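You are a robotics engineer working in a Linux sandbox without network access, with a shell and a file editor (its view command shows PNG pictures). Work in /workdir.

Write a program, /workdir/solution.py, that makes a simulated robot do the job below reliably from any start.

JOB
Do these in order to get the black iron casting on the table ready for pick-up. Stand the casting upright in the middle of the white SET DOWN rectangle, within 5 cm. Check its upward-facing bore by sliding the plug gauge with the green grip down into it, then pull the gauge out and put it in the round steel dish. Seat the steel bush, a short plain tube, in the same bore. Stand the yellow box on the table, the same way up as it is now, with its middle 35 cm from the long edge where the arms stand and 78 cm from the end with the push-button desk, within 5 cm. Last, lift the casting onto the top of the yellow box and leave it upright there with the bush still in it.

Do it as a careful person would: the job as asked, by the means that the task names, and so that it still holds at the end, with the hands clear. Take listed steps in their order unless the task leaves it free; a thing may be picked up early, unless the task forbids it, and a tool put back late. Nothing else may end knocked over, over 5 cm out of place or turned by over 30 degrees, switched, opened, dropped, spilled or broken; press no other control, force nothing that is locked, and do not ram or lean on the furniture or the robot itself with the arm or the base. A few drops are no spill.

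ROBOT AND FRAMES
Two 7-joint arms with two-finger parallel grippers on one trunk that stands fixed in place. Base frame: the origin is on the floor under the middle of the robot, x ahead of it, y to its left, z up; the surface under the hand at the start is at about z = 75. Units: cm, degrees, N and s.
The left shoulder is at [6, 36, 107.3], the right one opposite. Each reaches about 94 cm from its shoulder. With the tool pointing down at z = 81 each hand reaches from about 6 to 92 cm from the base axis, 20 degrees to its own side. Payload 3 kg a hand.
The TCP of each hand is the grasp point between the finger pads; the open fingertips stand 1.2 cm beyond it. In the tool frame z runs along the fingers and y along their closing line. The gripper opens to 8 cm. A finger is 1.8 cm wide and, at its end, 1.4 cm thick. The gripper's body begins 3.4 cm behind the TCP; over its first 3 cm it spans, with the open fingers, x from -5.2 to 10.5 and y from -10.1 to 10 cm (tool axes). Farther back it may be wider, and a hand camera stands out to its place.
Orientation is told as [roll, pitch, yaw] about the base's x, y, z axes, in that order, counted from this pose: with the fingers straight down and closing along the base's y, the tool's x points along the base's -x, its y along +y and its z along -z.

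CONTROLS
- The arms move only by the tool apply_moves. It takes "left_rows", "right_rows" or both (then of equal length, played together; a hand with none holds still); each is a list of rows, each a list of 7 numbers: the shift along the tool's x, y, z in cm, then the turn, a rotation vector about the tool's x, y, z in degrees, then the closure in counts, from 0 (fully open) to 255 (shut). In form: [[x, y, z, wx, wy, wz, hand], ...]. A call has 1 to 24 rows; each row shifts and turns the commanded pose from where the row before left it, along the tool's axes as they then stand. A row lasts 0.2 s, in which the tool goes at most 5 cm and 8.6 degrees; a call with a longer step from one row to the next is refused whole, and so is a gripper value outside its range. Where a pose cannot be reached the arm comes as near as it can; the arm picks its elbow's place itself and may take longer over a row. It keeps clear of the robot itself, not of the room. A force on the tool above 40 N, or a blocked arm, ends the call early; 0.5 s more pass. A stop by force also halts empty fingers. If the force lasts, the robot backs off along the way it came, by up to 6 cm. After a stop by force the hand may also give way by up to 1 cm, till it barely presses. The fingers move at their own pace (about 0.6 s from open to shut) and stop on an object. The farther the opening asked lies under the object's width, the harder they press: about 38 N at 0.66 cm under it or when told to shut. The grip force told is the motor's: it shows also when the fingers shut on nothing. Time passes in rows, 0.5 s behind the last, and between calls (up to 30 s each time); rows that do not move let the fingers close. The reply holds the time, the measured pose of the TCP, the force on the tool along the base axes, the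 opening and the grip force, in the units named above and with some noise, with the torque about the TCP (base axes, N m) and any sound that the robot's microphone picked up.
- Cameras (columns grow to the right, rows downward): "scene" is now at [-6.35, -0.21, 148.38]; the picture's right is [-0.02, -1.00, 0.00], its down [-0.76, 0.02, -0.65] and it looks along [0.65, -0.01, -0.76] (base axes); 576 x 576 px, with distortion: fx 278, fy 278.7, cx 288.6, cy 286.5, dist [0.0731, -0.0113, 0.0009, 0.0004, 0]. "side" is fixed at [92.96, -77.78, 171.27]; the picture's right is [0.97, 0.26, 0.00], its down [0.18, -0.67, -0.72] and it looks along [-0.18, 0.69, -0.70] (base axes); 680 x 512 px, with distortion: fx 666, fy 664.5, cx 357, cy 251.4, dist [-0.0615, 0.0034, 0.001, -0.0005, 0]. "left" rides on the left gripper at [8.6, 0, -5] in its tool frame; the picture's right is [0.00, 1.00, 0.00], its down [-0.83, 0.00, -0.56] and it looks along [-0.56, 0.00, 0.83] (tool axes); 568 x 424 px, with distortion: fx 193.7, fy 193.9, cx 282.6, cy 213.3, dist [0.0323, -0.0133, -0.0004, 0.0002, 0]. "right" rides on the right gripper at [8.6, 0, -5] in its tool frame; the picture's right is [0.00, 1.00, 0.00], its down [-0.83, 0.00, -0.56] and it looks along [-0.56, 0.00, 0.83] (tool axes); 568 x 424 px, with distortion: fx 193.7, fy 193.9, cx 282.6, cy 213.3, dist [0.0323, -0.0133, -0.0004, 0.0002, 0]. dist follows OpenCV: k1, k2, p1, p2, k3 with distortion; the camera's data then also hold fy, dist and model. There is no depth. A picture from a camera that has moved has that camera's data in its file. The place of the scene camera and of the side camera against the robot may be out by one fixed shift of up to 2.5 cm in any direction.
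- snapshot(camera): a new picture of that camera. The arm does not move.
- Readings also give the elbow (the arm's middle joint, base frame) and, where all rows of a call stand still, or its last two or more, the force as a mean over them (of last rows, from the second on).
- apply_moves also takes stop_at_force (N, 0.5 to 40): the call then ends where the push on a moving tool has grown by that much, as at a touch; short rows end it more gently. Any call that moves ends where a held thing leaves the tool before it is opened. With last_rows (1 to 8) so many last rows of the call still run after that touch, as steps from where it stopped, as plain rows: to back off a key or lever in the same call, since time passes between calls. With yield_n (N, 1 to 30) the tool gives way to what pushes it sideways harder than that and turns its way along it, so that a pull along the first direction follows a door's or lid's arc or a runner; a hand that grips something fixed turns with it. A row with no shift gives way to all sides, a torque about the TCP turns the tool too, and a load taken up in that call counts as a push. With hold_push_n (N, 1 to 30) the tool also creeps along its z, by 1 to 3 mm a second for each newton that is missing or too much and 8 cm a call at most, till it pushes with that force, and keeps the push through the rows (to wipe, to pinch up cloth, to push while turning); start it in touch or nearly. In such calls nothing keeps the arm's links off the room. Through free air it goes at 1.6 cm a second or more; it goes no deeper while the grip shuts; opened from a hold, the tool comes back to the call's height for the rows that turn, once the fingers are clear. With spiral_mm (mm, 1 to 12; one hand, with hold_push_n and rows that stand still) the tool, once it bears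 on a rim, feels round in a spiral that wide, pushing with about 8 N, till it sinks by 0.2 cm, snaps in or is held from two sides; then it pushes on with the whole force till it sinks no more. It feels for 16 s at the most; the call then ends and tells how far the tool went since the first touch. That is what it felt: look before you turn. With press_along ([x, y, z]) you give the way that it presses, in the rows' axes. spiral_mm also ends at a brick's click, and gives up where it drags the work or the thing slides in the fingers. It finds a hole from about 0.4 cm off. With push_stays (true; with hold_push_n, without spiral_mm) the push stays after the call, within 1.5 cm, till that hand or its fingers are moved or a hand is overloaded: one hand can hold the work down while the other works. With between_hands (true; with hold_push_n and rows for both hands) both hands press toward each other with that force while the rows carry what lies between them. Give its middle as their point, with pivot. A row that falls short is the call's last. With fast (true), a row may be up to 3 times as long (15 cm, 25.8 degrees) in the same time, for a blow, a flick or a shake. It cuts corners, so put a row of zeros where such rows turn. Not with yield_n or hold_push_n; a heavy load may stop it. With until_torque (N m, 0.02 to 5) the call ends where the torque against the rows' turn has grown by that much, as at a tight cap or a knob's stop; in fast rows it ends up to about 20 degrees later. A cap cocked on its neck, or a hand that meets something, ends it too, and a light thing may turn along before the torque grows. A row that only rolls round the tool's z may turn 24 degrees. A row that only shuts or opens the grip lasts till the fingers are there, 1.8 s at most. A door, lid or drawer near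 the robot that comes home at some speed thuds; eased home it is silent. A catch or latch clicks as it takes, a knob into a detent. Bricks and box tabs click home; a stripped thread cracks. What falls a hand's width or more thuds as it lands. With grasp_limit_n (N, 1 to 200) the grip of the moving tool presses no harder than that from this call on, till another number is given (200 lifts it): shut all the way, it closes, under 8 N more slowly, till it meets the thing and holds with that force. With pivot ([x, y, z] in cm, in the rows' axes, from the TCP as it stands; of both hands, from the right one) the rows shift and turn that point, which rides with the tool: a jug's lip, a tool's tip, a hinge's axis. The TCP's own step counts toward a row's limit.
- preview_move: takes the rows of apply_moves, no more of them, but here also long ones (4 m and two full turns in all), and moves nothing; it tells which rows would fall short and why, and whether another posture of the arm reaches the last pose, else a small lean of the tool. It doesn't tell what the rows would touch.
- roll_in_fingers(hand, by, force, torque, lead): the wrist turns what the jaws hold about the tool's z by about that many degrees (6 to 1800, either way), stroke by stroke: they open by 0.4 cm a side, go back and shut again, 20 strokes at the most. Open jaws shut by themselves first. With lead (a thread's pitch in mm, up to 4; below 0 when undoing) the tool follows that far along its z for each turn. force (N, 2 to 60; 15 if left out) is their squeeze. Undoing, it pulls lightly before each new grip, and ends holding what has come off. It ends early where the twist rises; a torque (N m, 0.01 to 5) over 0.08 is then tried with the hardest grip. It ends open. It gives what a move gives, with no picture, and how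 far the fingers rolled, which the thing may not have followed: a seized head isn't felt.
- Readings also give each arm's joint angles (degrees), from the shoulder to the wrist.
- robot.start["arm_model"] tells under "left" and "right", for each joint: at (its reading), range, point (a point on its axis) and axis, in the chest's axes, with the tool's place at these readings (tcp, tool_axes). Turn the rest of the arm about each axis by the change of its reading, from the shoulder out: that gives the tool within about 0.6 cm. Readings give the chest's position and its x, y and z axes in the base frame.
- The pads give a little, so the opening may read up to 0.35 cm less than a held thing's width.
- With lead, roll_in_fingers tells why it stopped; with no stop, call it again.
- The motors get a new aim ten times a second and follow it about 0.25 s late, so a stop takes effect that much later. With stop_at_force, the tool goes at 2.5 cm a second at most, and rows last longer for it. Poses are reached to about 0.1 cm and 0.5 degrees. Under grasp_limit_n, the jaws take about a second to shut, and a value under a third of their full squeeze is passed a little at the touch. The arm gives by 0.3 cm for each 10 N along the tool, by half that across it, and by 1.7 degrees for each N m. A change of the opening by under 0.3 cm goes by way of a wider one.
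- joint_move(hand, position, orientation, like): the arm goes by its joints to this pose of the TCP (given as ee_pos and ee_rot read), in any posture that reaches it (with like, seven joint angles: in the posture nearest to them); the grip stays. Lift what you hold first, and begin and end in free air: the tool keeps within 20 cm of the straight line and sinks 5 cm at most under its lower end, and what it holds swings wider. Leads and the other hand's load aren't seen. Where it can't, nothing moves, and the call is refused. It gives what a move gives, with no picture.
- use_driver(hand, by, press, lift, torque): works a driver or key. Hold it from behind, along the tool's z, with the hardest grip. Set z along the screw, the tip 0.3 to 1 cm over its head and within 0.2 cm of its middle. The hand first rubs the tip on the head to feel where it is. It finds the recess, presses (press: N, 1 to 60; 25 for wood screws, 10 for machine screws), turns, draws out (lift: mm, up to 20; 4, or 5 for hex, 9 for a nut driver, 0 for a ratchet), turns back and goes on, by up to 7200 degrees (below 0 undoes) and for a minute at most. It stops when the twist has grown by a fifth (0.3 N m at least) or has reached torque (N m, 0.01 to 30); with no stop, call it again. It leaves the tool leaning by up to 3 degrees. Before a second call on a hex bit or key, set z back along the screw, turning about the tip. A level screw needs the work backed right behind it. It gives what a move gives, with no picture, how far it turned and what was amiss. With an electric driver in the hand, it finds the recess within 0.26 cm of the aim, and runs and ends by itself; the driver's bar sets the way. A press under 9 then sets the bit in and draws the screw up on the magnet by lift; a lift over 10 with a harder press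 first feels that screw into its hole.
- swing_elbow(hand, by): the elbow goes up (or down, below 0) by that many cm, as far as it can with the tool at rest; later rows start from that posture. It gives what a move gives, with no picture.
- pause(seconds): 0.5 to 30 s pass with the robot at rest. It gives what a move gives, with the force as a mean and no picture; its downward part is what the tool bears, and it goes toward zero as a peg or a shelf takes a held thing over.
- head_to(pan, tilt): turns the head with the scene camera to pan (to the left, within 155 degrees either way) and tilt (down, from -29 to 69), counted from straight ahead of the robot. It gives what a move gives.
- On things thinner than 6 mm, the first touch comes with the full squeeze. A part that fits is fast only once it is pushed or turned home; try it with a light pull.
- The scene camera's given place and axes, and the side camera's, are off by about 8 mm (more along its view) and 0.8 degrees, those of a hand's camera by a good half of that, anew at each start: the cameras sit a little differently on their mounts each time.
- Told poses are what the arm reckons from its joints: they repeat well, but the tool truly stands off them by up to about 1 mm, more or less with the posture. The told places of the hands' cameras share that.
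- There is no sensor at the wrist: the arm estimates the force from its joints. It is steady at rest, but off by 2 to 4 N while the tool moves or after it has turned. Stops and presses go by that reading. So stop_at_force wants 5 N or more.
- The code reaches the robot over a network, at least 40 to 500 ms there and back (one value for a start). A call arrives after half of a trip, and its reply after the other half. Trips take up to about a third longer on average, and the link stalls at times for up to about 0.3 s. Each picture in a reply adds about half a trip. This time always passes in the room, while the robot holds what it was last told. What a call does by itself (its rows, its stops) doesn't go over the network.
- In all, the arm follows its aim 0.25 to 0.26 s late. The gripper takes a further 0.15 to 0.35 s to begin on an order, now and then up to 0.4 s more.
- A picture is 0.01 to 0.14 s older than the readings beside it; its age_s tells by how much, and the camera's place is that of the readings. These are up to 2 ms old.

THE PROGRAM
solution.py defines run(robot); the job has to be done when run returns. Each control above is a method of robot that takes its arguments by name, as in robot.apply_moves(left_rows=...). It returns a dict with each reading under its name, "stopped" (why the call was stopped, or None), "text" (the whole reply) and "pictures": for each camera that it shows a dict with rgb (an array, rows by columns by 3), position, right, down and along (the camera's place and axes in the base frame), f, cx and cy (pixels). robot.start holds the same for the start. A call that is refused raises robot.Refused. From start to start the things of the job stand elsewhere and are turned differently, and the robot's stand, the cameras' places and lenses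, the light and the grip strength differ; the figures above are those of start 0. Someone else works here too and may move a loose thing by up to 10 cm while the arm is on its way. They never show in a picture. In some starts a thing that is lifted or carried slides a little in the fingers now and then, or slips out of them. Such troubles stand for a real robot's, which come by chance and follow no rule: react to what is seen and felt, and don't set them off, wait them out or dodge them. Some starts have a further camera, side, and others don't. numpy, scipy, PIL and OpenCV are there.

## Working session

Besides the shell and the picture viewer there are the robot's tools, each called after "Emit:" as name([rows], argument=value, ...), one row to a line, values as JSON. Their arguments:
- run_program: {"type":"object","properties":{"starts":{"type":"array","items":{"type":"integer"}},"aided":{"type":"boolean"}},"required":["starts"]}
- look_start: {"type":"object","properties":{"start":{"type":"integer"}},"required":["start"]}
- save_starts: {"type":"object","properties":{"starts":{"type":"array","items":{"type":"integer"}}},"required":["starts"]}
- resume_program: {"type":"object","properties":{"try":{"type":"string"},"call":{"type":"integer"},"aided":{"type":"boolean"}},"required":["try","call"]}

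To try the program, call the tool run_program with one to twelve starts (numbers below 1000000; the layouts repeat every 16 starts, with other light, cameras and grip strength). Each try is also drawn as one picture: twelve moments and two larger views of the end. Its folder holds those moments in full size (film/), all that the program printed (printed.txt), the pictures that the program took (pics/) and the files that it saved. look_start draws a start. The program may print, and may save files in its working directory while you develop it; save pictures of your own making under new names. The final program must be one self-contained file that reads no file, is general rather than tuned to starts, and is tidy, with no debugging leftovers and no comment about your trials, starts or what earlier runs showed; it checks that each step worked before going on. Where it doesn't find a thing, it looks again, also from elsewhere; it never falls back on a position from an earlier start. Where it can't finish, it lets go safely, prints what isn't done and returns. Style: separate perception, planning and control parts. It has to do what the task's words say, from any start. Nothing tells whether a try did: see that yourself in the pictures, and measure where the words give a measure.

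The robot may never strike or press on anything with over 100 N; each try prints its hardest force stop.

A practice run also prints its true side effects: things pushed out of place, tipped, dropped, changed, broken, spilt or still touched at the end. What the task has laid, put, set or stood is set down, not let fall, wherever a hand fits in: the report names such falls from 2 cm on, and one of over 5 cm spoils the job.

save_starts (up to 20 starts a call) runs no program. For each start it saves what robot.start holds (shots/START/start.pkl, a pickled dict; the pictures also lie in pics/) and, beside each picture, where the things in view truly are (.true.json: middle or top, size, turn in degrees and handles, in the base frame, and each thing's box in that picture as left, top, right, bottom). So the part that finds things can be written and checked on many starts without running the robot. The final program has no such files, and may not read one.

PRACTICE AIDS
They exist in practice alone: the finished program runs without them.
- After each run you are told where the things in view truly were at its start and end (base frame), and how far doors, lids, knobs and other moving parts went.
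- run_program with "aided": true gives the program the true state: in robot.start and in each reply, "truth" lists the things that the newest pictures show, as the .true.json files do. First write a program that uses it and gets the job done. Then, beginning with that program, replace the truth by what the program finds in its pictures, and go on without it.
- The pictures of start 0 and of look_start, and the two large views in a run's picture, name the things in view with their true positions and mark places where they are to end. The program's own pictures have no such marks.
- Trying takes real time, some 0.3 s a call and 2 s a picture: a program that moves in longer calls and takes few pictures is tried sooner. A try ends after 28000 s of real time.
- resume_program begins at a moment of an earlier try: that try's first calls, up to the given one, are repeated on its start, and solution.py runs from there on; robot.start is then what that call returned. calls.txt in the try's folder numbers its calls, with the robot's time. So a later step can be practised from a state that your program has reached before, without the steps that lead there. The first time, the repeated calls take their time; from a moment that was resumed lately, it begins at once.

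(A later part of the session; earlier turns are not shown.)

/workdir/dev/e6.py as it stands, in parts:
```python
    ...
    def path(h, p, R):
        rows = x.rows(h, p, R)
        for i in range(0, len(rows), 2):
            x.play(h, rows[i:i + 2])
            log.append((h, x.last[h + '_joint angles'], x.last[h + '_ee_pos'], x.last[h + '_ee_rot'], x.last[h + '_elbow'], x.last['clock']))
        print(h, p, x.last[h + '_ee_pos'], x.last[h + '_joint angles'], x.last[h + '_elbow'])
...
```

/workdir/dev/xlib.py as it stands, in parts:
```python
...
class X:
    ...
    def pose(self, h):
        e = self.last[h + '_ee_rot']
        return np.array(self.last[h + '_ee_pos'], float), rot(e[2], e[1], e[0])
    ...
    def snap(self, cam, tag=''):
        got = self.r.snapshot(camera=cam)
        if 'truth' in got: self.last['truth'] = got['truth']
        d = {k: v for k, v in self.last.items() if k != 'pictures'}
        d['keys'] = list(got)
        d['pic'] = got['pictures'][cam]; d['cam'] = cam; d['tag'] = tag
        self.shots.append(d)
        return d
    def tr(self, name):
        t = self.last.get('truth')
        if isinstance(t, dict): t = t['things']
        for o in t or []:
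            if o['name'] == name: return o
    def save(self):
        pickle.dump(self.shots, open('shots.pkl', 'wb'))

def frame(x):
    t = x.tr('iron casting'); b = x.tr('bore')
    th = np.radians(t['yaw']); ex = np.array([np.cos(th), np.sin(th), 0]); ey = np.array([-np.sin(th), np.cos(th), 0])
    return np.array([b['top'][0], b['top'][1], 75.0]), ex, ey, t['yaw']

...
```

View /workdir/v/a.png

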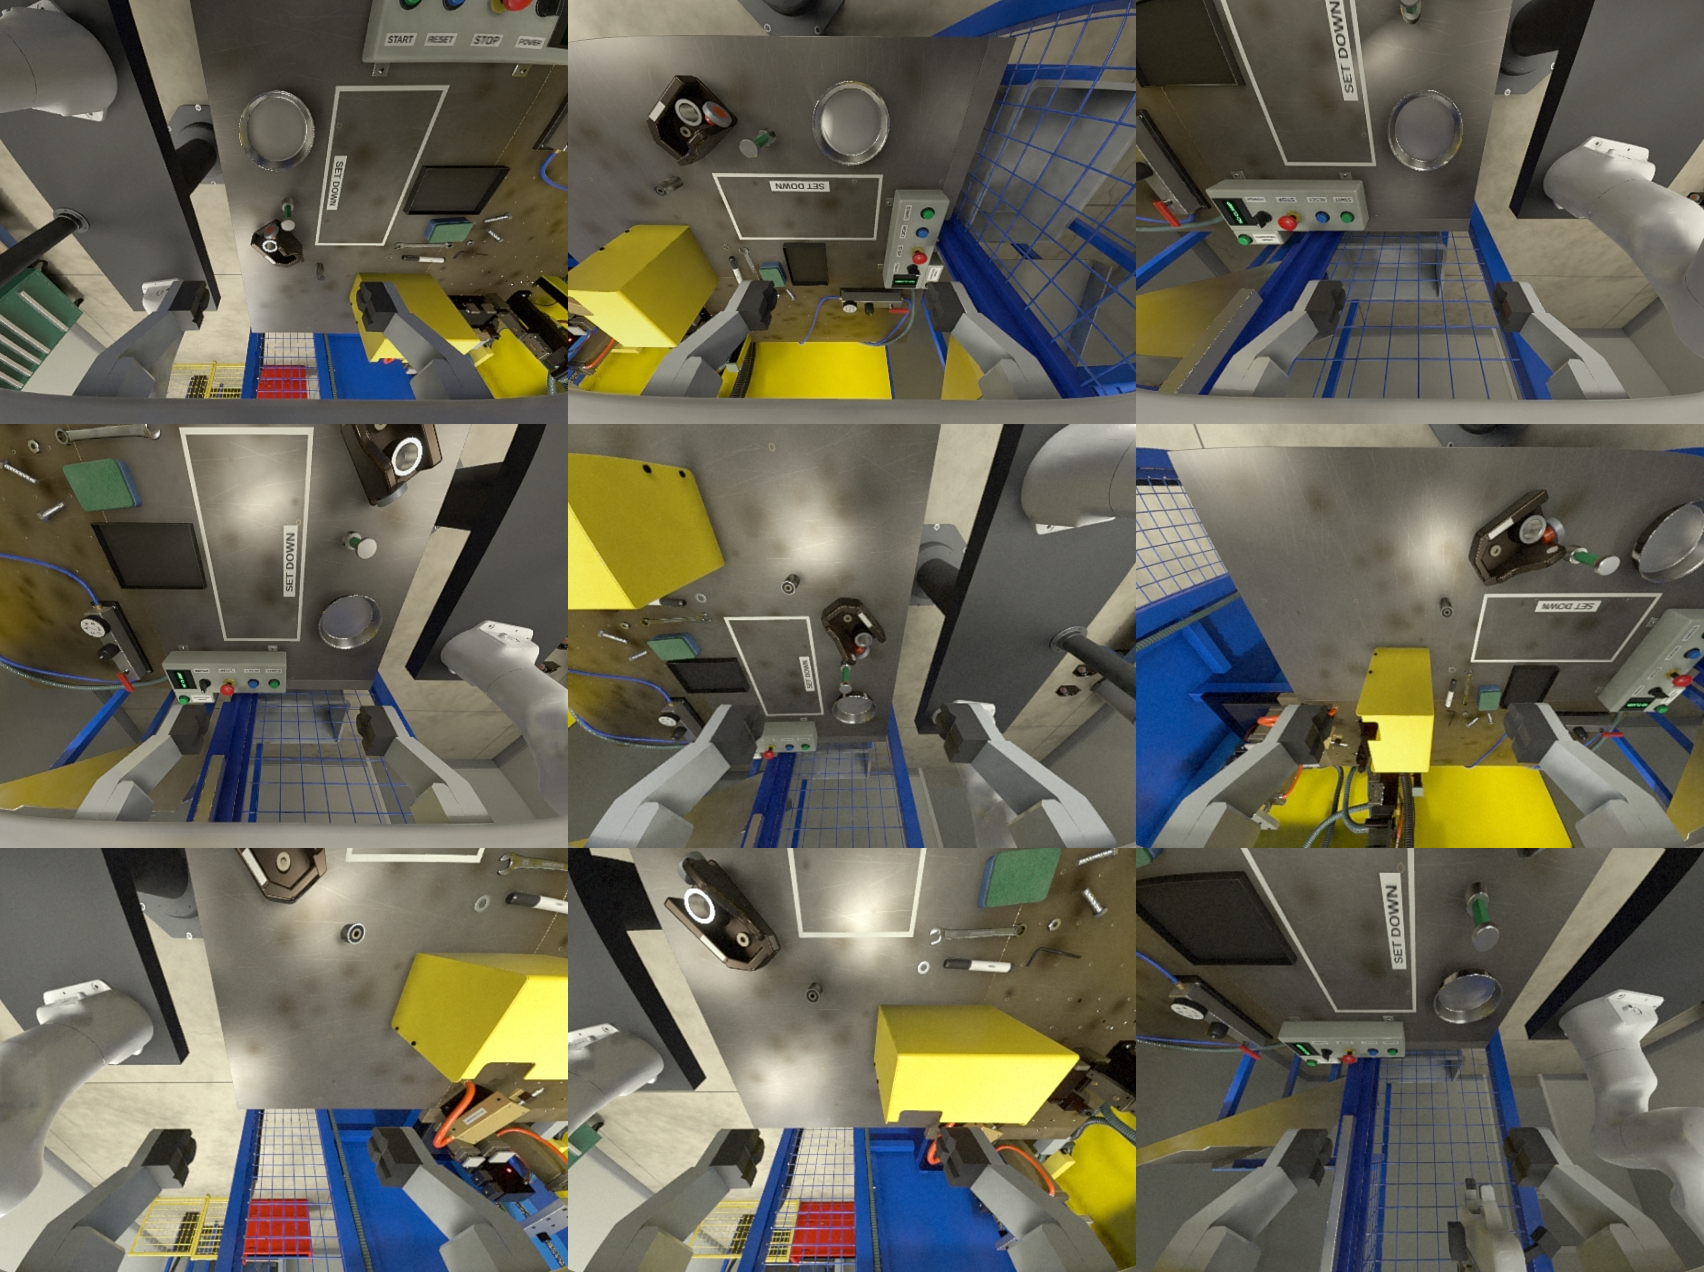

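```bash
cd /workdir; cat > dev/kin.py <<'E'
import numpy as np
from scipy.spatial.transform import Rotation as Ro
R0=np.diag([-1.,1,-1])
def rot(yaw=0,pitch=0,roll=0): return Ro.from_euler('xyz',[roll,pitch,yaw],degrees=True).as_matrix()@R0
def skew(a): return np.array([[0,-a[2],a[1]],[a[2],0,-a[0]],[-a[1],a[0],0]])
class K:
    def __init__(s,m,chest=(0,0,107.3)):
        s.at=np.radians(m['at']); s.lim=np.radians(m['range']); s.pt=np.array(m['point'])+chest
        s.ax=np.array(m['axis']); s.ax/=np.linalg.norm(s.ax,axis=1,keepdims=True)
        s.tcp=np.array(m['tcp'])+chest; s.R=np.array(m['tool_axes']).T; s.K=[skew(a) for a in s.ax]
    def fk(s,q):
        R=np.eye(3); t=np.zeros(3); P=[];A=[]
        for i in range(7):
            P.append(R@s.pt[i]+t); A.append(R@s.ax[i]); d=q[i]-s.at[i]
            Ri=np.eye(3)+np.sin(d)*s.K[i]+(1-np.cos(d))*s.K[i]@s.K[i]
            t=t+R@(s.pt[i]-Ri@s.pt[i]); R=R@Ri
        p=R@s.tcp+t; P=np.array(P);A=np.array(A)
        return p,R@s.R,np.vstack([np.cross(A,p-P).T,A.T]),P
E
python - <<'E'
import pickle,numpy as np,sys
sys.path.insert(0,'dev'); from kin import *
np.set_printoptions(precision=2,suppress=True,linewidth=200)
m,log=pickle.load(open('runs/009_start0/log.pkl','rb'))
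k={h:K(m[h]) for h in m}
prev={}
for h,q,p,e,el,t in log:
    q=np.radians(q); P,R,J,pts=k[h].fk(q)
    if h in prev:
        q0=prev[h]; qm=(q+q0)/2; n=np.linalg.svd(k[h].fk(qm)[2])[2][-1]; n*=np.sign(n[2]-n[0])
        print(h[0],np.degrees(q).round(0),'fkerr %.2f'%np.linalg.norm(P-p),'null %.2f'%np.degrees(n@(q-q0)),'|dq| %.1f'%np.degrees(np.linalg.norm(q-q0)),n,'%.1f'%t)
    prev[h]=q
E
```

```text
r [  2. -31.  -0. 137.  -0.  73.   2.] fkerr 0.06 null -0.02 |dq| 4.9 [-0.7  -0.    0.58 -0.    0.3   0.   -0.28] 26.6
l [ 14.  -3.   5. 106.   0.  77. -12.] fkerr 0.02 null 0.15 |dq| 15.4 [-0.71 -0.    0.7   0.    0.03  0.   -0.02] 29.1
l [ 14.  -4.   4. 109.   0.  75. -27.] fkerr 0.03 null 0.09 |dq| 15.5 [-0.72 -0.    0.7   0.    0.04  0.   -0.03] 30.3
l [ 15.  -5.   4. 111.   0.  74. -42.] fkerr 0.05 null 0.07 |dq| 15.6 [-0.72 -0.    0.69  0.    0.06  0.   -0.05] 31.5
l [ 15.  -7.   3. 114.   0.  73. -57.] fkerr 0.05 null 0.11 |dq| 15.2 [-0.72 -0.    0.69  0.    0.08  0.   -0.06] 32.7
l [ 16.  -8.   2. 116.   0.  72. -72.] fkerr 0.07 null 0.06 |dq| 15.7 [-0.72 -0.    0.68  0.    0.09  0.   -0.07] 33.9
l [ 19.  -5.   4. 117.  12.  64. -72.] fkerr 0.03 null -0.00 |dq| 15.5 [-0.72 -0.    0.69 -0.    0.09  0.01 -0.07] 35.6
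l [ 22.  -1.   6. 117.  26.  54. -76.] fkerr 0.06 null 0.06 |dq| 17.9 [-0.71 -0.    0.7  -0.    0.04  0.01 -0.03] 36.8
l [ 23.   2.   8. 117.  34.  50. -79.] fkerr 0.09 null 0.11 |dq| 10.4 [-0.71  0.    0.71  0.   -0.01 -0.    0.01] 37.8
l [ 27.   3.  12. 124.  37.  39. -77.] fkerr 0.10 null 0.27 |dq| 14.7 [-0.7   0.01  0.71  0.   -0.05 -0.02  0.03] 39.5
l [ 32.   8.  17. 127.  39.  28. -74.] fkerr 0.05 null 0.31 |dq| 13.9 [-0.7   0.01  0.71  0.01 -0.1  -0.04  0.06] 40.7
l [ 35.   6.  15. 131.  34.  18. -54.] fkerr 0.04 null 0.29 |dq| 24.1 [-0.69  0.02  0.7   0.02 -0.16 -0.05  0.11] 42.4
l [ 42.   6.   9. 134.  16.  11. -22.] fkerr 0.05 null 0.40 |dq| 38.9 [-0.69  0.01  0.68  0.02 -0.21 -0.03  0.15] 43.6
l [ 52.   6.  -4. 134. -16.  11.  22.] fkerr 0.05 null 0.12 |dq| 56.3 [-0.68  0.    0.66 -0.   -0.25  0.    0.19] 44.9
l [ 59.   6. -10. 131. -34.  18.  54.] fkerr 0.04 null -0.20 |dq| 38.8 [-0.69 -0.01  0.68 -0.02 -0.2   0.03  0.14] 46.3
l [ 62.   7. -11. 127. -40.  29.  74.] fkerr 0.04 null 0.44 |dq| 24.1 [-0.69 -0.01  0.7  -0.02 -0.15  0.05  0.1 ] 47.6
l [ 58.   6. -10. 130. -35.  19.  54.] fkerr 0.05 null 0.41 |dq| 23.2 [-0.69 -0.01  0.7  -0.02 -0.15  0.05  0.1 ] 49.3
l [ 52.   6.  -4. 134. -18.  11.  25.] fkerr 0.12 null 0.48 |dq| 36.2 [-0.69 -0.01  0.68 -0.02 -0.19  0.03  0.14] 50.5
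l [ 42.   6.   8. 134.  11.  11. -16.] fkerr 0.03 null 0.68 |dq| 52.0 [-0.68  0.    0.66 -0.   -0.25  0.    0.18] 52.0
l [ 34.   6.  16. 131.  31.  17. -48.] fkerr 0.04 null 0.96 |dq| 40.4 [-0.69  0.01  0.67  0.01 -0.21 -0.03  0.16] 53.2
l [ 30.   7.  19. 128.  38.  26. -70.] fkerr 0.07 null 0.38 |dq| 25.0 [-0.69  0.02  0.69  0.02 -0.17 -0.04  0.12] 54.4
l [ 27.   9.  19. 124.  38.  36. -85.] fkerr 0.07 null 0.17 |dq| 19.1 [-0.69  0.03  0.7   0.02 -0.16 -0.06  0.1 ] 55.6
l [ 30.  11.  15. 119.  36.  47. -97.] fkerr 0.04 null -6.67 |dq| 18.2 [-0.68  0.03  0.7   0.02 -0.16 -0.07  0.1 ] 56.8
l [  28.   15.   15.  113.   32.   57. -108.] fkerr 0.09 null 0.29 |dq| 16.6 [-0.67  0.04  0.71  0.02 -0.19 -0.08  0.11] 58.0
l [  27.   19.   16.  106.   26.   66. -117.] fkerr 0.07 null 0.39 |dq| 16.6 [-0.65  0.05  0.71  0.02 -0.22 -0.08  0.14] 59.2
l [  27.   23.   17.   99.   20.   75. -127.] fkerr 0.02 null 0.38 |dq| 16.1 [-0.63  0.06  0.71  0.02 -0.25 -0.08  0.16] 60.4
l [  27.   25.   18.   96.   17.   79. -132.] fkerr 0.10 null 0.19 |dq| 8.1 [-0.61  0.07  0.71  0.02 -0.28 -0.07  0.18] 61.6
l [  23.   21.   15.  102.   22.   74. -127.] fkerr 0.04 null 0.46 |dq| 12.1 [-0.62  0.07  0.71  0.02 -0.26 -0.07  0.17] 63.2
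l [  19.   18.   12.  107.   27.   69. -122.] fkerr 0.05 null 0.40 |dq| 11.0 [-0.64  0.05  0.71  0.02 -0.23 -0.08  0.15] 64.4
l [  16.   16.   10.  110.   30.   64. -116.] fkerr 0.05 null 0.38 |dq| 10.2 [-0.65  0.03  0.71  0.02 -0.21 -0.08  0.13] 65.7
l [  14.   15.    7.  111.   34.   60. -110.] fkerr 0.08 null 0.37 |dq| 9.1 [-0.66  0.02  0.71  0.02 -0.2  -0.08  0.12] 66.8
l [  11.   15.    4.  112.   36.   54. -104.] fkerr 0.04 null 0.33 |dq| 9.6 [-0.66  0.01  0.71  0.02 -0.2  -0.09  0.12] 68.2
l [  10.   15.    3.  112.   38.   51. -100.] fkerr 0.08 null 0.22 |dq| 5.2 [-0.66  0.01  0.71  0.02 -0.21 -0.09  0.12] 69.1
l [ 12.   0.   2. 124.  24.  54. -91.] fkerr 0.06 null -0.07 |dq| 25.1 [-0.69  0.    0.71  0.01 -0.11 -0.04  0.07] 70.8
l [ 11. -15.   3. 131.  12.  61. -82.] fkerr 0.05 null -0.57 |dq| 23.9 [-0.71 -0.    0.69 -0.01  0.1   0.03 -0.07] 72.0
l [ 12. -28.   3. 135.   2.  73. -76.] fkerr 0.05 null -2.81 |dq| 21.4 [-0.7  -0.01  0.63 -0.01  0.25  0.03 -0.21] 73.2
l [  9. -28.   6. 135.   3.  73. -62.] fkerr 0.02 null -0.15 |dq| 14.8 [-0.7  -0.03  0.59 -0.    0.29  0.01 -0.26] 74.9
l [  6. -28.   8. 135.   4.  73. -48.] fkerr 0.06 null -0.15 |dq| 14.6 [-0.7  -0.04  0.59 -0.    0.29  0.02 -0.26] 76.1
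l [  3. -28.  10. 135.   5.  73. -34.] fkerr 0.06 null -0.18 |dq| 14.6 [-0.7  -0.05  0.59 -0.01  0.29  0.02 -0.27] 77.4
l [  1. -28.  13. 135.   6.  73. -20.] fkerr 0.06 null -0.27 |dq| 14.4 [-0.7  -0.07  0.59 -0.01  0.3   0.03 -0.27] 78.6
l [ -2. -29.  15. 135.   7.  74.  -6.] fkerr 0.03 null -0.22 |dq| 14.7 [-0.7  -0.08  0.58 -0.01  0.3   0.04 -0.27] 79.8
l [ -4. -29.  17. 134.   8.  74.   8.] fkerr 0.07 null -0.25 |dq| 14.4 [-0.7  -0.09  0.58 -0.01  0.3   0.04 -0.27] 81.0
l [ -7. -30.  19. 134.  10.  74.  22.] fkerr 0.05 null -0.26 |dq| 14.5 [-0.69 -0.11  0.57 -0.01  0.31  0.05 -0.28] 82.7
l [-10. -30.  22. 134.  11.  74.  36.] fkerr 0.05 null -0.21 |dq| 14.0 [-0.69 -0.12  0.57 -0.01  0.31  0.06 -0.28] 83.9
l [-14. -31.  25. 134.  13.  75.  49.] fkerr 0.03 null 1.67 |dq| 14.5 [-0.69 -0.15  0.56 -0.02  0.32  0.07 -0.29] 85.1
l [-17. -32.  27. 134.  14.  75.  63.] fkerr 0.07 null -0.32 |dq| 14.2 [-0.68 -0.17  0.55 -0.02  0.33  0.09 -0.3 ] 86.4
l [-20. -32.  29. 134.  16.  76.  76.] fkerr 0.01 null -0.25 |dq| 14.1 [-0.68 -0.19  0.53 -0.02  0.34  0.1  -0.31] 87.6
l [-23. -33.  32. 134.  18.  76.  90.] fkerr 0.06 null -0.30 |dq| 14.4 [-0.67 -0.21  0.52 -0.02  0.35  0.11 -0.32] 88.8
l [-26. -19.  41. 122.  13.  73. 100.] fkerr 0.03 null -0.41 |dq| 23.7 [-0.68 -0.22  0.54 -0.02  0.33  0.09 -0.28] 90.4
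l [-26.  -1.  50. 108.   1.  73. 114.] fkerr 0.07 null 0.05 |dq| 31.5 [-0.72 -0.13  0.64 -0.    0.18  0.02 -0.14] 91.6
l [ -4.   8.  32.  98.  -4.  75. 119.] fkerr 0.09 null -27.42 |dq| 31.9 [-0.69  0.04  0.72 -0.   -0.06  0.    0.04] 92.8
l [ -7.  -0.  31. 107.   0.  73.  98.] fkerr 0.04 null -0.00 |dq| 24.1 [-0.69  0.03  0.72 -0.   -0.06  0.    0.04] 94.5
l [ -8.  -7.  28. 114.   4.  72.  78.] fkerr 0.07 null -0.05 |dq| 22.8 [-0.72 -0.03  0.69 -0.    0.06  0.   -0.04] 95.7
l [ -8. -14.  24. 121.   6.  72.  59.] fkerr 0.06 null -0.08 |dq| 21.8 [-0.72 -0.07  0.66 -0.    0.15  0.01 -0.11] 96.9
l [ -6. -20.  20. 127.   7.  72.  40.] fkerr 0.05 null 0.03 |dq| 21.4 [-0.72 -0.08  0.64 -0.01  0.21  0.02 -0.17] 98.1
l [ -4. -25.  15. 132.   6.  72.  22.] fkerr 0.06 null -0.09 |dq| 20.5 [-0.71 -0.08  0.61 -0.01  0.26  0.03 -0.22] 99.3
l [ -2. -30.   9. 136.   5.  74.   4.] fkerr 0.03 null -0.07 |dq| 19.9 [-0.7  -0.07  0.59 -0.01  0.29  0.03 -0.26] 100.5
r [  6. -27.  -1. 134.  -0.  73. -10.] fkerr 0.06 null 0.04 |dq| 13.0 [-0.7   0.    0.59  0.    0.3  -0.   -0.27] 102.2
r [ 10. -24.  -1. 131.  -1.  72. -21.] fkerr 0.05 null -0.03 |dq| 13.0 [-0.71  0.01  0.61  0.    0.27 -0.   -0.24] 103.3
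r [ 13. -20.  -2. 128.  -1.  72. -34.] fkerr 0.04 null 0.06 |dq| 13.5 [-0.71  0.01  0.62  0.    0.24 -0.   -0.21] 104.5
r [ 16. -16.  -2. 124.  -1.  72. -46.] fkerr 0.03 null -0.06 |dq| 13.8 [-0.72  0.01  0.64  0.    0.21 -0.   -0.18] 105.8
r [ 18. -12.  -2. 120.  -1.  72. -59.] fkerr 0.03 null 0.02 |dq| 14.2 [-0.72  0.01  0.66  0.    0.17 -0.   -0.14] 107.0
r [ 20.  -8.  -2. 116.  -0.  72. -72.] fkerr 0.05 null 0.06 |dq| 14.2 [-0.72  0.    0.67  0.    0.12 -0.   -0.1 ] 108.2
r [ 23.  -5.  -0. 117.  12.  64. -72.] fkerr 0.07 null 0.28 |dq| 16.0 [-0.72  0.    0.69 -0.    0.09  0.01 -0.07] 110.0
r [ 26.  -1.   2. 117.  26.  55. -76.] fkerr 0.09 null 0.16 |dq| 17.6 [-0.71 -0.    0.7  -0.    0.04  0.01 -0.03] 111.2
r [ 27.   2.   4. 117.  34.  50. -79.] fkerr 0.05 null 0.12 |dq| 10.4 [-0.71  0.    0.71  0.   -0.01 -0.    0.01] 112.2
r [ 26.  -6.   3. 133.  40.  43. -88.] fkerr 0.06 null 0.26 |dq| 22.3 [-0.71 -0.    0.7  -0.    0.03  0.01 -0.02] 113.8
r [ 27. -12.   2. 147.  46.  38. -97.] fkerr 0.08 null 0.08 |dq| 19.8 [-0.7  -0.    0.69 -0.02  0.13  0.07 -0.08] 115.0
r [ 27. -14.   5. 151.  49.  29. -84.] fkerr 0.07 null -0.06 |dq| 16.9 [-0.69 -0.    0.68 -0.02  0.19  0.1  -0.13] 116.9
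r [ 26. -15.  10. 154.  50.  20. -69.] fkerr 0.05 null -0.15 |dq| 18.7 [-0.67 -0.01  0.67 -0.03  0.25  0.12 -0.17] 118.1
r [ 22. -15.  17. 156.  45.  11. -49.] fkerr 0.08 null -0.38 |dq| 24.2 [-0.63 -0.02  0.65 -0.04  0.34  0.11 -0.24] 119.4
r [  8. -16.  32. 158.  32.   7. -21.] fkerr 0.03 null -0.94 |dq| 37.3 [-0.52 -0.05  0.59 -0.06  0.49  0.1  -0.36] 120.6
r [ -9. -21.  50. 158.  22.   9.   4.] fkerr 0.09 null -1.14 |dq| 36.8 [-0.39 -0.09  0.49 -0.05  0.62  0.08 -0.46] 121.8
r [-16. -24.  57. 157.  21.  11.  14.] fkerr 0.06 null -0.34 |dq| 14.6 [-0.3  -0.13  0.41 -0.05  0.68  0.07 -0.5 ] 122.8
r [  1. -18.  39. 158.  25.   7.  -8.] fkerr 0.04 null -0.77 |dq| 34.2 [-0.33 -0.11  0.44 -0.05  0.66  0.07 -0.48] 124.5
r [ 20. -15.  20. 157.  37.   9. -36.] fkerr 0.03 null -1.33 |dq| 40.8 [-0.46 -0.06  0.55 -0.05  0.55  0.08 -0.41] 125.9
r [ 29. -15.   8. 154.  46.  17. -61.] fkerr 0.03 null -1.36 |dq| 30.9 [-0.59 -0.02  0.63 -0.05  0.4   0.1  -0.29] 127.1
r [ 31. -14.   2. 152.  47.  26. -78.] fkerr 0.03 null -0.30 |dq| 21.1 [-0.65 -0.    0.66 -0.04  0.29  0.11 -0.2 ] 128.3
r [ 31. -12.  -2. 148.  44.  36. -92.] fkerr 0.04 null -0.16 |dq| 18.1 [-0.68  0.01  0.68 -0.03  0.22  0.1  -0.15] 129.5
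r [  31.  -10.   -4.  144.   41.   46. -105.] fkerr 0.08 null 0.09 |dq| 17.5 [-0.7   0.01  0.69 -0.02  0.16  0.08 -0.11] 130.7
r [  31.   -7.   -6.  139.   37.   55. -115.] fkerr 0.08 null 0.14 |dq| 15.9 [-0.71  0.01  0.69 -0.01  0.11  0.06 -0.08] 132.0
r [  30.   -3.   -6.  133.   31.   64. -125.] fkerr 0.07 null 0.22 |dq| 16.1 [-0.71  0.01  0.7  -0.01  0.06  0.03 -0.04] 133.1
r [  31.    1.   -6.  128.   26.   71. -136.] fkerr 0.06 null 0.21 |dq| 14.9 [-0.71  0.    0.71 -0.    0.01  0.   -0.01] 134.8
r [  31.    4.   -5.  123.   21.   76. -146.] fkerr 0.03 null 0.35 |dq| 14.3 [-0.7  -0.    0.71  0.   -0.03 -0.01  0.02] 136.0
r [  31.    5.   -4.  121.   18.   79. -151.] fkerr 0.05 null 0.17 |dq| 6.8 [-0.7  -0.01  0.71  0.   -0.05 -0.02  0.04] 137.0
r [  31.   10.   -4.  115.   24.   76. -139.] fkerr 0.03 null 0.41 |dq| 16.0 [-0.69 -0.01  0.71  0.01 -0.08 -0.03  0.07] 138.7
r [  31.   15.   -4.  110.   30.   71. -127.] fkerr 0.05 null 0.61 |dq| 16.0 [-0.67 -0.01  0.72  0.01 -0.14 -0.06  0.1 ] 139.9
r [  32.   19.   -4.  105.   34.   65. -115.] fkerr 0.02 null 0.49 |dq| 15.8 [-0.65 -0.02  0.72  0.02 -0.2  -0.09  0.13] 141.2
r [  34.   24.   -4.   99.   37.   58. -101.] fkerr 0.05 null 0.63 |dq| 17.0 [-0.62 -0.02  0.71  0.03 -0.27 -0.12  0.15] 142.4
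r [ 39.  29.  -7.  93.  40.  52. -87.] fkerr 0.02 null -2.79 |dq| 18.8 [-0.58 -0.03  0.7   0.03 -0.34 -0.14  0.17] 143.8
r [ 40.  32.  -8.  88.  39.  49. -80.] fkerr 0.11 null 0.39 |dq| 9.8 [-0.55 -0.04  0.68  0.04 -0.41 -0.16  0.19] 144.9
r [ 42.  19. -11. 104.  32.  49. -78.] fkerr 0.08 null 1.17 |dq| 22.5 [-0.58 -0.05  0.69  0.03 -0.36 -0.13  0.19] 146.7
r [ 42.   6. -14. 115.  22.  52. -74.] fkerr 0.06 null 0.91 |dq| 20.4 [-0.66 -0.03  0.71  0.01 -0.19 -0.06  0.12] 148.1
r [ 40.  -6. -15. 125.  11.  57. -70.] fkerr 0.03 null 0.53 |dq| 20.0 [-0.71  0.    0.71 -0.    0.    0.   -0.  ] 149.2
r [ 39. -18. -17. 131.   0.  64. -66.] fkerr 0.06 null -3.69 |dq| 19.4 [-0.71  0.04  0.67 -0.    0.18  0.01 -0.13] 150.6
r [ 35. -29. -16. 135.  -8.  74. -67.] fkerr 0.06 null 0.29 |dq| 17.5 [-0.7   0.08  0.61  0.    0.28 -0.02 -0.24] 151.7
r [ 32. -29. -13. 135.  -7.  73. -53.] fkerr 0.07 null 0.27 |dq| 14.5 [-0.7   0.09  0.58  0.01  0.31 -0.04 -0.28] 153.4
r [ 29. -29. -11. 135.  -5.  73. -39.] fkerr 0.06 null 0.24 |dq| 14.6 [-0.7   0.07  0.58  0.01  0.3  -0.03 -0.27] 154.6
r [ 26. -28.  -8. 135.  -4.  73. -25.] fkerr 0.05 null 0.25 |dq| 14.1 [-0.7   0.05  0.59  0.01  0.3  -0.03 -0.27] 155.8
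r [ 23. -28.  -6. 135.  -3.  73. -12.] fkerr 0.05 null 0.29 |dq| 14.3 [-0.7   0.04  0.59  0.    0.3  -0.02 -0.27] 157.0
r [ 20. -28.  -3. 135.  -2.  73.   2.] fkerr 0.05 null 0.12 |dq| 14.6 [-0.7   0.03  0.59  0.    0.29 -0.01 -0.26] 158.2
r [ 17. -28.  -1. 135.  -0.  73.  16.] fkerr 0.03 null 0.25 |dq| 14.2 [-0.7   0.01  0.59  0.    0.29 -0.01 -0.26] 159.4
r [ 15. -28.   0. 135.   0.  73.  31.] fkerr 0.06 null -1.92 |dq| 14.7 [-0.7   0.    0.59  0.    0.29 -0.   -0.26] 161.1
r [ 12. -28.   3. 135.   1.  73.  45.] fkerr 0.04 null 0.21 |dq| 14.6 [-0.7  -0.01  0.59 -0.    0.29  0.   -0.26] 162.3
r [ 10. -28.   5. 135.   2.  73.  59.] fkerr 0.05 null 0.14 |dq| 14.5 [-0.7  -0.02  0.59 -0.    0.29  0.01 -0.26] 163.5
r [  7. -28.   8. 135.   4.  73.  73.] fkerr 0.03 null 0.24 |dq| 14.7 [-0.7  -0.04  0.59 -0.    0.29  0.02 -0.26] 164.7
r [  4. -28.  10. 135.   5.  73.  87.] fkerr 0.09 null 0.09 |dq| 14.3 [-0.7  -0.05  0.59 -0.01  0.29  0.02 -0.26] 166.0
r [  1. -28.  13. 135.   6.  73. 101.] fkerr 0.05 null 0.26 |dq| 14.5 [-0.7  -0.07  0.59 -0.01  0.3   0.03 -0.27] 167.2
r [  0. -12.  16. 120.   3.  72. 105.] fkerr 0.08 null 0.26 |dq| 22.9 [-0.72 -0.06  0.62 -0.    0.23  0.02 -0.2 ] 168.9
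r [  1.   4.  19. 102.  -2.  75. 110.] fkerr 0.09 null 0.07 |dq| 25.2 [-0.72 -0.02  0.69 -0.    0.05  0.   -0.04] 170.2
r [  3.  12.  19.  91.  -4.  77. 112.] fkerr 0.10 null -0.09 |dq| 14.4 [-0.67  0.03  0.73 -0.   -0.11  0.    0.07] 171.9
r [  0.   5.  19. 101.  -2.  74.  94.] fkerr 0.08 null -0.06 |dq| 22.4 [-0.67  0.03  0.73 -0.   -0.12  0.    0.08] 174.3
r [ -1.  -3.  18. 110.   1.  72.  76.] fkerr 0.08 null 0.04 |dq| 22.2 [-0.7   0.    0.71  0.   -0.01  0.    0.01] 175.7
r [ -2. -10.  16. 118.   3.  72.  58.] fkerr 0.05 null 0.09 |dq| 20.8 [-0.72 -0.02  0.69 -0.    0.08  0.   -0.06] 177.0
r [ -1. -17.  13. 125.   4.  71.  40.] fkerr 0.08 null 0.11 |dq| 20.9 [-0.72 -0.04  0.66 -0.    0.16  0.01 -0.13] 178.2
r [  1. -23.   9. 131.   4.  72.  23.] fkerr 0.07 null 0.16 |dq| 19.6 [-0.71 -0.05  0.63 -0.    0.23  0.02 -0.19] 179.6
r [  3. -30.   5. 136.   3.  73.   6.] fkerr 0.06 null 0.02 |dq| 19.5 [-0.7  -0.04  0.6  -0.    0.28  0.02 -0.25] 180.9
```

```bash
cd /workdir; cat >> dev/xlib.py <<'E'

def extra(r):
    return [l for l in r['text'].split('\n') if l and not l.startswith(('left_', 'right_', 'chest', 'head', 'clock'))]

def show(x, tag, name='iron casting'):
    r = x.last
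    print(tag, 't%.0f' % r['clock'], *[(h[0], np.round(r[h + '_ee_pos'], 1).tolist(), 'F', np.round(r[h + '_wrist_force']).tolist(), 'T', r[h + '_torque'], r[h + '_gripper_width'], r[h + '_finger_force']) for h in ('left', 'right')], r['stopped'] or '')

def tru(x, name='iron casting'):
    x.snap('scene'); t = x.tr(name)
    if t is None: x.snap('right'); t = x.tr(name)
    print('    truth', name, t and (t['centre'], t['yaw'], t['tilt'], t['foot_top_z']))

def both(x, seq, **kw):
    """seq: list of {hand: (p, R)}, one per row, starting from x.cmd"""
    rows = {'left': [], 'right': []}
    for s in seq:
        for h in rows:
            p0, Ra = x.cmd[h]; p, R = s.get(h, x.cmd[h])
            rows[h].append([*map(float, Ra.T @ (np.array(p) - p0)), *map(float, Ro.from_matrix(Ra.T @ R).as_rotvec(degrees=True)), x.grip[h]])
            x.cmd[h] = (np.array(p, float), R)
    for i in range(0, len(seq), 24):
        x.last = x.r.apply_moves(left_rows=rows['left'][i:i + 24], right_rows=rows['right'][i:i + 24], **kw)
        if x.last['stopped']:
            print('STOPPED', x.last['stopped'])
            x.cmd = {h: x.pose(h) for h in rows}
            break

def line(x, goal, step=4.5, turn=8.0, **kw):
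    n = 1
    for h, (p, R) in goal.items():
        n = max(n, int(np.ceil(np.linalg.norm(p - x.cmd[h][0]) / step)), int(np.ceil(np.degrees(Ro.from_matrix(x.cmd[h][1].T @ R).magnitude()) / turn)))
    seq = [{h: (x.cmd[h][0] + (p - x.cmd[h][0]) * (i + 1) / n, x.cmd[h][1] @ Ro.from_rotvec(Ro.from_matrix(x.cmd[h][1].T @ R).as_rotvec() * (i + 1) / n).as_matrix()) for h, (p, R) in goal.items()} for i in range(n)]
    both(x, seq, **kw)

def rigid(x, c, d, yaw, n, **kw):
    s0 = dict(x.cmd); seq = []
    for i in range(n):
        u = (i + 1) / n; u = u * u * (3 - 2 * u) if n > 5 else u
        Z = Ro.from_euler('z', yaw * u, degrees=True).as_matrix()
        seq.append({h: (c + np.array(d) * u + Z @ (p - c), Z @ R) for h, (p, R) in s0.items()})
    both(x, seq, **kw)
E
cat > dev/e7.py <<'E'

def run(robot):
    x = X(robot); x.snap('scene'); x.cmd = {h: x.pose(h) for h in ('left', 'right')}
    o, ex, ey, yaw = frame(x); ez = np.array([0, 0, 1.0])
    def G(tA, tB, back=0):
        RA, RB = rot(yaw, -tA), rot(yaw + 180, -tB)
        return {'left': (o - 0.3 * ex + 4.5 * ey + 8.4 * ez - back * RA[:, 2], RA), 'right': (o + 5 * ex - 3.5 * ey + 4.1 * ez - back * RB[:, 2], RB)}
    x.grip = {'left': 160, 'right': 160}
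    line(x, G(30, 30, 25)); show(x, 'pre')
    for tA, tB in [(30, 30), (25, 25), (20, 20), (15, 15), (10, 10), (10, 30), (0, 30), (30, 10), (40, 0), (5, 5)]:
        g = G(tA, tB)
        rows = {h + '_rows': [[*map(float, x.cmd[h][1].T @ (g[h][0] - x.cmd[h][0])), *map(float, Ro.from_matrix(x.cmd[h][1].T @ g[h][1]).as_rotvec(degrees=True)), 160]] for h in g}
        print(tA, tB, robot.preview_move(**rows)['text'][:400])
    line(x, G(30, 30, 6)); show(x, 'near'); x.snap('left'); x.snap('right')
    line(x, G(30, 30, 0), step=1, stop_at_force=10); show(x, 'in')
    x.snap('side'); x.snap('left'); x.snap('right')
    x.grip = {'left': 255, 'right': 255}
    both(x, [{}] * 4); show(x, 'shut'); tru(x)
    c = o + 3.5 * ex + .35 * ey
    rigid(x, c, [0, 0, 3], 0, 6); show(x, 'up3'); tru(x)
    rigid(x, c, [0, 0, 11], 0, 10); show(x, 'up14'); tru(x)
    x.snap('side'); x.snap('left'); x.snap('right')
    g = np.array([65, 11, 75.])
    rigid(x, c, g - c, -90 - yaw, 24); show(x, 'over'); tru(x)
    rigid(x, c, [0, 0, -12.5], 0, 12); show(x, 'low'); tru(x)
    for i in range(8):
        rigid(x, c, [0, 0, -0.3], 0, 2); show(x, 'd')
        if x.last['left_wrist_force'][2] + x.last['right_wrist_force'][2] > -4: break
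    tru(x)
    x.grip = {'left': 160, 'right': 160}
    both(x, [{}] * 4); show(x, 'open'); tru(x)
    line(x, {h: (p - 8 * R[:, 2], R) for h, (p, R) in x.cmd.items()}, step=2); show(x, 'back'); tru(x)
    x.save()
E
cat dev/xlib.py dev/e7.py > solution.py
```

```text
(no output)
```

Emit:
run_program(starts=[0], aided=true)

```text
start 0: the program ran to its end; ended at 52 s after 44 calls; force stops 0; side effects: none; picture: runs/010_start0/film.png
truly, at the start (base frame, cm): iron casting middle [43.8, -7.3, 79.9], turned -53.0 degrees; fixture table set-down area top [66.0, 12.0, 75.0], turned -180.0 degrees; plug gauge middle [46.2, 7.0, 80.2], turned 77.0 degrees; bore top [41.4, -4.7, 76.2], turned -53.0 degrees; steel parts dish middle [43.7, 25.0, 77.1], turned 170.0 degrees; steel bush middle [57.4, -18.4, 77.6], turned 65.0 degrees; yellow box middle [83.9, -29.7, 85.8], turned 89.0 degrees; fixture table top [88.0, -2.0, 75.0], turned -180.0 degrees
truly, at the end (base frame, cm): iron casting middle [65.0, 11.1, 79.9], turned -90.0 degrees; fixture table set-down area top [66.0, 12.0, 75.0], turned -180.0 degrees; plug gauge middle [46.2, 7.0, 80.2], turned 77.0 degrees; bore top [64.6, 14.6, 76.2], turned -90.0 degrees; steel parts dish middle [43.7, 25.0, 77.1], turned 170.0 degrees; steel bush middle [57.4, -18.4, 77.6], turned 65.0 degrees; yellow box middle [83.9, -29.7, 85.8], turned 89.0 degrees; fixture table top [88.0, -2.0, 75.0], turned -180.0 degrees; bush tray middle [87.5, 10.7, 76.1], turned -180.0 degrees; blue reset button middle [68.5, 43.7, 81.8], slid to -0.0 (shut 0.0, open 0.4); red emergency stop middle [75.5, 43.7, 83.6], slid to 0.0 (shut 0.0, open 0.8); outer green start button middle [62.5, 43.7, 81.8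], slid to -0.0 (shut 0.0, open 0.4); power switch middle [82.5, 43.7, 82.4], turned to 90.0 degrees (shut 0.0, open 90.0); washer middle [80.0, -14.3, 75.1], turned -180.0 degrees; spanner middle [88.5, -8.6, 75.4], turned -177.0 degrees; sponge middle [91.5, -1.3, 76.6]
truly, parts that move: red emergency stop slides from 0 (shut) to 8 (open) mm: 0 at the start, 0 to 0 on the way, 0 at the end; blue reset button slides from 0 (shut) to 4 (open) mm: -0 at the start, -0 to -0 on the way, -0 at the end; outer green start button slides from 0 (shut) to 4 (open) mm: -0 at the start, -0 to -0 on the way, -0 at the end; power switch turns from 0 (shut) to 90 (open) degrees: 90 at the start, 90 to 90 on the way, 90 at the end
[41.5, -10.8, 93.0], 'F', [-2.0, 1.0, -17.0], 'T', [0.09, 0.17, 0.27], 1.89, 37.6) 
    truth iron casting ([43.8, -7.2, 93.9], -53.0, 1, [88.8, 99.0])
over t33 ('l', [69.1, 14.7, 97.2], 'F', [-1.0, -6.0, -14.0], 'T', [0.22, 0.1, 0.19], 1.6, 37.9) ('r', [61.1, 9.6, 92.8], 'F', [0.0, 2.0, -16.0], 'T', [0.35, 0.09, 0.17], 1.89, 38.4) 
    truth iron casting ([64.9, 11.0, 93.6], -90.0, 2, [88.4, 98.8])
low t36 ('l', [69.2, 14.7, 84.8], 'F', [1.0, -4.0, -14.0], 'T', [0.36, 0.22, -0.05], 1.6, 37.8) ('r', [61.2, 9.6, 80.5], 'F', [-2.0, 2.0, -16.0], 'T', [0.25, 0.02, 0.34], 1.89, 38.6) 
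    truth iron casting ([65.0, 11.0, 81.3], -90.0, 2, [76.1, 86.5])
d t38 ('l', [69.2, 14.7, 84.6], 'F', [-0.0, -6.0, -14.0], 'T', [0.63, -0.12, 0.17], 1.6, 38.2) ('r', [61.2, 9.6, 80.2], 'F', [-1.0, 3.0, -17.0], 'T', [-0.05, 0.1, 0.13], 1.89, 38.5) 
d t39 ('l', [69.2, 14.7, 84.3], 'F', [2.0, -5.0, -14.0], 'T', [0.31, 0.05, 0.01], 1.6, 37.8) ('r', [61.2, 9.6, 79.9], 'F', [-2.0, 3.0, -17.0], 'T', [0.27, -0.03, 0.53], 1.89, 38.0) 
d t40 ('l', [69.2, 14.7, 84.0], 'F', [2.0, -4.0, -14.0], 'T', [0.32, 0.32, 0.11], 1.6, 38.1) ('r', [61.2, 9.6, 79.6], 'F', [-1.0, 3.0, -18.0], 'T', [0.08, 0.01, 0.31], 1.89, 38.0) 
d t42 ('l', [69.2, 14.7, 83.8], 'F', [2.0, -4.0, -14.0], 'T', [0.04, 0.19, -0.1], 1.6, 37.8) ('r', [61.2, 9.6, 79.4], 'F', [-3.0, 2.0, -16.0], 'T', [0.28, -0.24, 0.46], 1.89, 38.1) 
d t43 ('l', [69.2, 14.8, 83.6], 'F', [-0.0, -1.0, -8.0], 'T', [-0.04, -0.24, 0.16], 1.6, 38.1) ('r', [61.2, 9.6, 79.3], 'F', [-3.0, 3.0, -11.0], 'T', [-0.17, 0.16, 0.16], 1.89, 39.4) 
d t44 ('l', [69.2, 14.9, 83.5], 'F', [4.0, -1.0, -5.0], 'T', [-0.05, 0.03, -0.18], 1.6, 38.0) ('r', [61.2, 9.6, 79.2], 'F', [-6.0, 1.0, -6.0], 'T', [-0.23, -0.12, 0.29], 1.89, 38.5) 
d t45 ('l', [69.2, 14.9, 83.5], 'F', [2.0, -1.0, 3.0], 'T', [-0.02, -0.23, 0.04], 1.6, 38.1) ('r', [61.2, 9.6, 79.2], 'F', [-7.0, 1.0, -1.0], 'T', [-0.19, -0.12, 0.28], 1.89, 38.3) 
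    truth iron casting ([65.0, 11.1, 79.9], -90.0, 0, [75.0, 84.9])
open t49 ('l', [69.2, 14.8, 83.5], 'F', [1.0, -2.0, 1.0], 'T', [0.2, 0.0, -0.07], 3.01, 0.0) ('r', [61.2, 9.6, 79.2], 'F', [-2.0, 0.0, -1.0], 'T', [0.18, -0.26, 0.05], 3.01, 0.2) 
    truth iron casting ([65.0, 11.1, 79.9], -90.0, 0, [75.0, 84.9])
back t51 ('l', [69.2, 18.8, 89.7], 'F', [1.0, -2.0, -0.0], 'T', [0.16, -0.03, -0.01], 3.01, 0.0) ('r', [61.2, 5.5, 85.5], 'F', [-1.0, 0.0, -0.0], 'T', [0.11, -0.04, 0.06], 3.01, 0.1) 
    truth iron casting ([65.0, 11.1, 79.9], -90.0, 0, [75.0, 84.9])
```

```bash
cd /workdir; head -c 5500 runs/010_start0/printed.txt; python - <<'E'
import pickle,cv2,numpy as np
S=pickle.load(open('runs/010_start0/shots.pkl','rb'))
g=lambda im:(255*(im/255.)**0.75).astype(np.uint8)
L=[s for s in S if s['cam']!='scene']
ims=[cv2.resize(g(s['pic']['rgb']),(568,424)) for s in L[2:8]]
cv2.imwrite('v/a.png',np.vstack([np.hstack(ims[k:k+3]) for k in (0,3)])[...,::-1])
E
```

```text
pre t4 ('l', [37.4, 8.2, 105.0], 'F', [1.0, 0.0, 3.0], 'T', [0.12, 0.21, 0.26], 3.01, 0.1) ('r', [49.1, -20.9, 100.7], 'F', [-0.0, 3.0, 3.0], 'T', [-0.81, -0.11, -0.05], 3.01, 0.0) 
30 30 every row is in reach
25 25 every row is in reach
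20 20 every row is in reach
15 15 left hand would fall short: row 1 (row 1: the arm would meet the other arm; short by 1.5 cm and 1.0 degrees; another posture of the arm reaches the last pose)
10 10 every row is in reach
10 30 every row is in reach
0 30 left hand would fall short: row 1 (row 1: the arm would meet the other arm; short by 1.1 cm and 1.0 degrees; another posture of the arm reaches the last pose)
30 10 every row is in reach
40 0 every row is in reach
5 5 every row is in reach
near t10 ('l', [43.1, 0.6, 88.6], 'F', [2.0, -0.0, 3.0], 'T', [0.21, 0.4, 0.32], 3.01, 0.0) ('r', [43.4, -13.2, 84.3], 'F', [0.0, 3.0, 3.0], 'T', [-0.65, -0.2, -0.01], 3.01, 0.1) 
in t15 ('l', [44.9, -1.8, 83.4], 'F', [0.0, -1.0, -0.0], 'T', [0.02, -0.09, 0.11], 3.01, 0.0) ('r', [41.6, -10.8, 79.1], 'F', [-0.0, -0.0, -0.0], 'T', [0.06, -0.06, 0.15], 3.01, 0.0) 
shut t19 ('l', [44.9, -1.8, 83.4], 'F', [1.0, 2.0, 2.0], 'T', [0.23, 0.12, 0.03], 1.6, 37.6) ('r', [41.6, -10.8, 79.1], 'F', [-2.0, -2.0, -1.0], 'T', [0.44, -0.24, 0.17], 1.89, 37.7) 
    truth iron casting ([43.8, -7.3, 79.9], -53.0, 0, [75.0, 84.9])
up3 t21 ('l', [45.0, -1.8, 86.4], 'F', [2.0, -0.0, -17.0], 'T', [0.02, 0.03, -0.16], 1.6, 38.5) ('r', [41.6, -10.8, 82.1], 'F', [-2.0, -0.0, -17.0], 'T', [0.43, 0.4, 0.41], 1.89, 38.0) 
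    truth iron casting ([43.8, -7.3, 82.9], -53.0, 0, [77.9, 88.0])
up14 t24 ('l', [44.9, -1.8, 97.4], 'F', [3.0, -1.0, -16.0], 'T', [0.25, 0.2, 0.06], 1.6, 38.2) ('r', [41.5, -10.8, 93.0], 'F', [-2.0, 1.0, -17.0], 'T', [0.09, 0.17, 0.27], 1.89, 37.6) 
    truth iron casting ([43.8, -7.2, 93.9], -53.0, 1, [88.8, 99.0])
over t33 ('l', [69.1, 14.7, 97.2], 'F', [-1.0, -6.0, -14.0], 'T', [0.22, 0.1, 0.19], 1.6, 37.9) ('r', [61.1, 9.6, 92.8], 'F', [0.0, 2.0, -16.0], 'T', [0.35, 0.09, 0.17], 1.89, 38.4) 
    truth iron casting ([64.9, 11.0, 93.6], -90.0, 2, [88.4, 98.8])
low t36 ('l', [69.2, 14.7, 84.8], 'F', [1.0, -4.0, -14.0], 'T', [0.36, 0.22, -0.05], 1.6, 37.8) ('r', [61.2, 9.6, 80.5], 'F', [-2.0, 2.0, -16.0], 'T', [0.25, 0.02, 0.34], 1.89, 38.6) 
    truth iron casting ([65.0, 11.0, 81.3], -90.0, 2, [76.1, 86.5])
d t38 ('l', [69.2, 14.7, 84.6], 'F', [-0.0, -6.0, -14.0], 'T', [0.63, -0.12, 0.17], 1.6, 38.2) ('r', [61.2, 9.6, 80.2], 'F', [-1.0, 3.0, -17.0], 'T', [-0.05, 0.1, 0.13], 1.89, 38.5) 
d t39 ('l', [69.2, 14.7, 84.3], 'F', [2.0, -5.0, -14.0], 'T', [0.31, 0.05, 0.01], 1.6, 37.8) ('r', [61.2, 9.6, 79.9], 'F', [-2.0, 3.0, -17.0], 'T', [0.27, -0.03, 0.53], 1.89, 38.0) 
d t40 ('l', [69.2, 14.7, 84.0], 'F', [2.0, -4.0, -14.0], 'T', [0.32, 0.32, 0.11], 1.6, 38.1) ('r', [61.2, 9.6, 79.6], 'F', [-1.0, 3.0, -18.0], 'T', [0.08, 0.01, 0.31], 1.89, 38.0) 
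d t42 ('l', [69.2, 14.7, 83.8], 'F', [2.0, -4.0, -14.0], 'T', [0.04, 0.19, -0.1], 1.6, 37.8) ('r', [61.2, 9.6, 79.4], 'F', [-3.0, 2.0, -16.0], 'T', [0.28, -0.24, 0.46], 1.89, 38.1) 
d t43 ('l', [69.2, 14.8, 83.6], 'F', [-0.0, -1.0, -8.0], 'T', [-0.04, -0.24, 0.16], 1.6, 38.1) ('r', [61.2, 9.6, 79.3], 'F', [-3.0, 3.0, -11.0], 'T', [-0.17, 0.16, 0.16], 1.89, 39.4) 
d t44 ('l', [69.2, 14.9, 83.5], 'F', [4.0, -1.0, -5.0], 'T', [-0.05, 0.03, -0.18], 1.6, 38.0) ('r', [61.2, 9.6, 79.2], 'F', [-6.0, 1.0, -6.0], 'T', [-0.23, -0.12, 0.29], 1.89, 38.5) 
d t45 ('l', [69.2, 14.9, 83.5], 'F', [2.0, -1.0, 3.0], 'T', [-0.02, -0.23, 0.04], 1.6, 38.1) ('r', [61.2, 9.6, 79.2], 'F', [-7.0, 1.0, -1.0], 'T', [-0.19, -0.12, 0.28], 1.89, 38.3) 
    truth iron casting ([65.0, 11.1, 79.9], -90.0, 0, [75.0, 84.9])
open t49 ('l', [69.2, 14.8, 83.5], 'F', [1.0, -2.0, 1.0], 'T', [0.2, 0.0, -0.07], 3.01, 0.0) ('r', [61.2, 9.6, 79.2], 'F', [-2.0, 0.0, -1.0], 'T', [0.18, -0.26, 0.05], 3.01, 0.2) 
    truth iron casting ([65.0, 11.1, 79.9], -90.0, 0, [75.0, 84.9])
back t51 ('l', [69.2, 18.8, 89.7], 'F', [1.0, -2.0, -0.0], 'T', [0.16, -0.03, -0.01], 3.01, 0.0) ('r', [61.2, 5.5, 85.5], 'F', [-1.0, 0.0, -0.0], 'T', [0.11, -0.04, 0.06], 3.01, 0.1) 
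    truth iron casting ([65.0, 11.1, 79.9], -90.0, 0, [75.0, 84.9])
```

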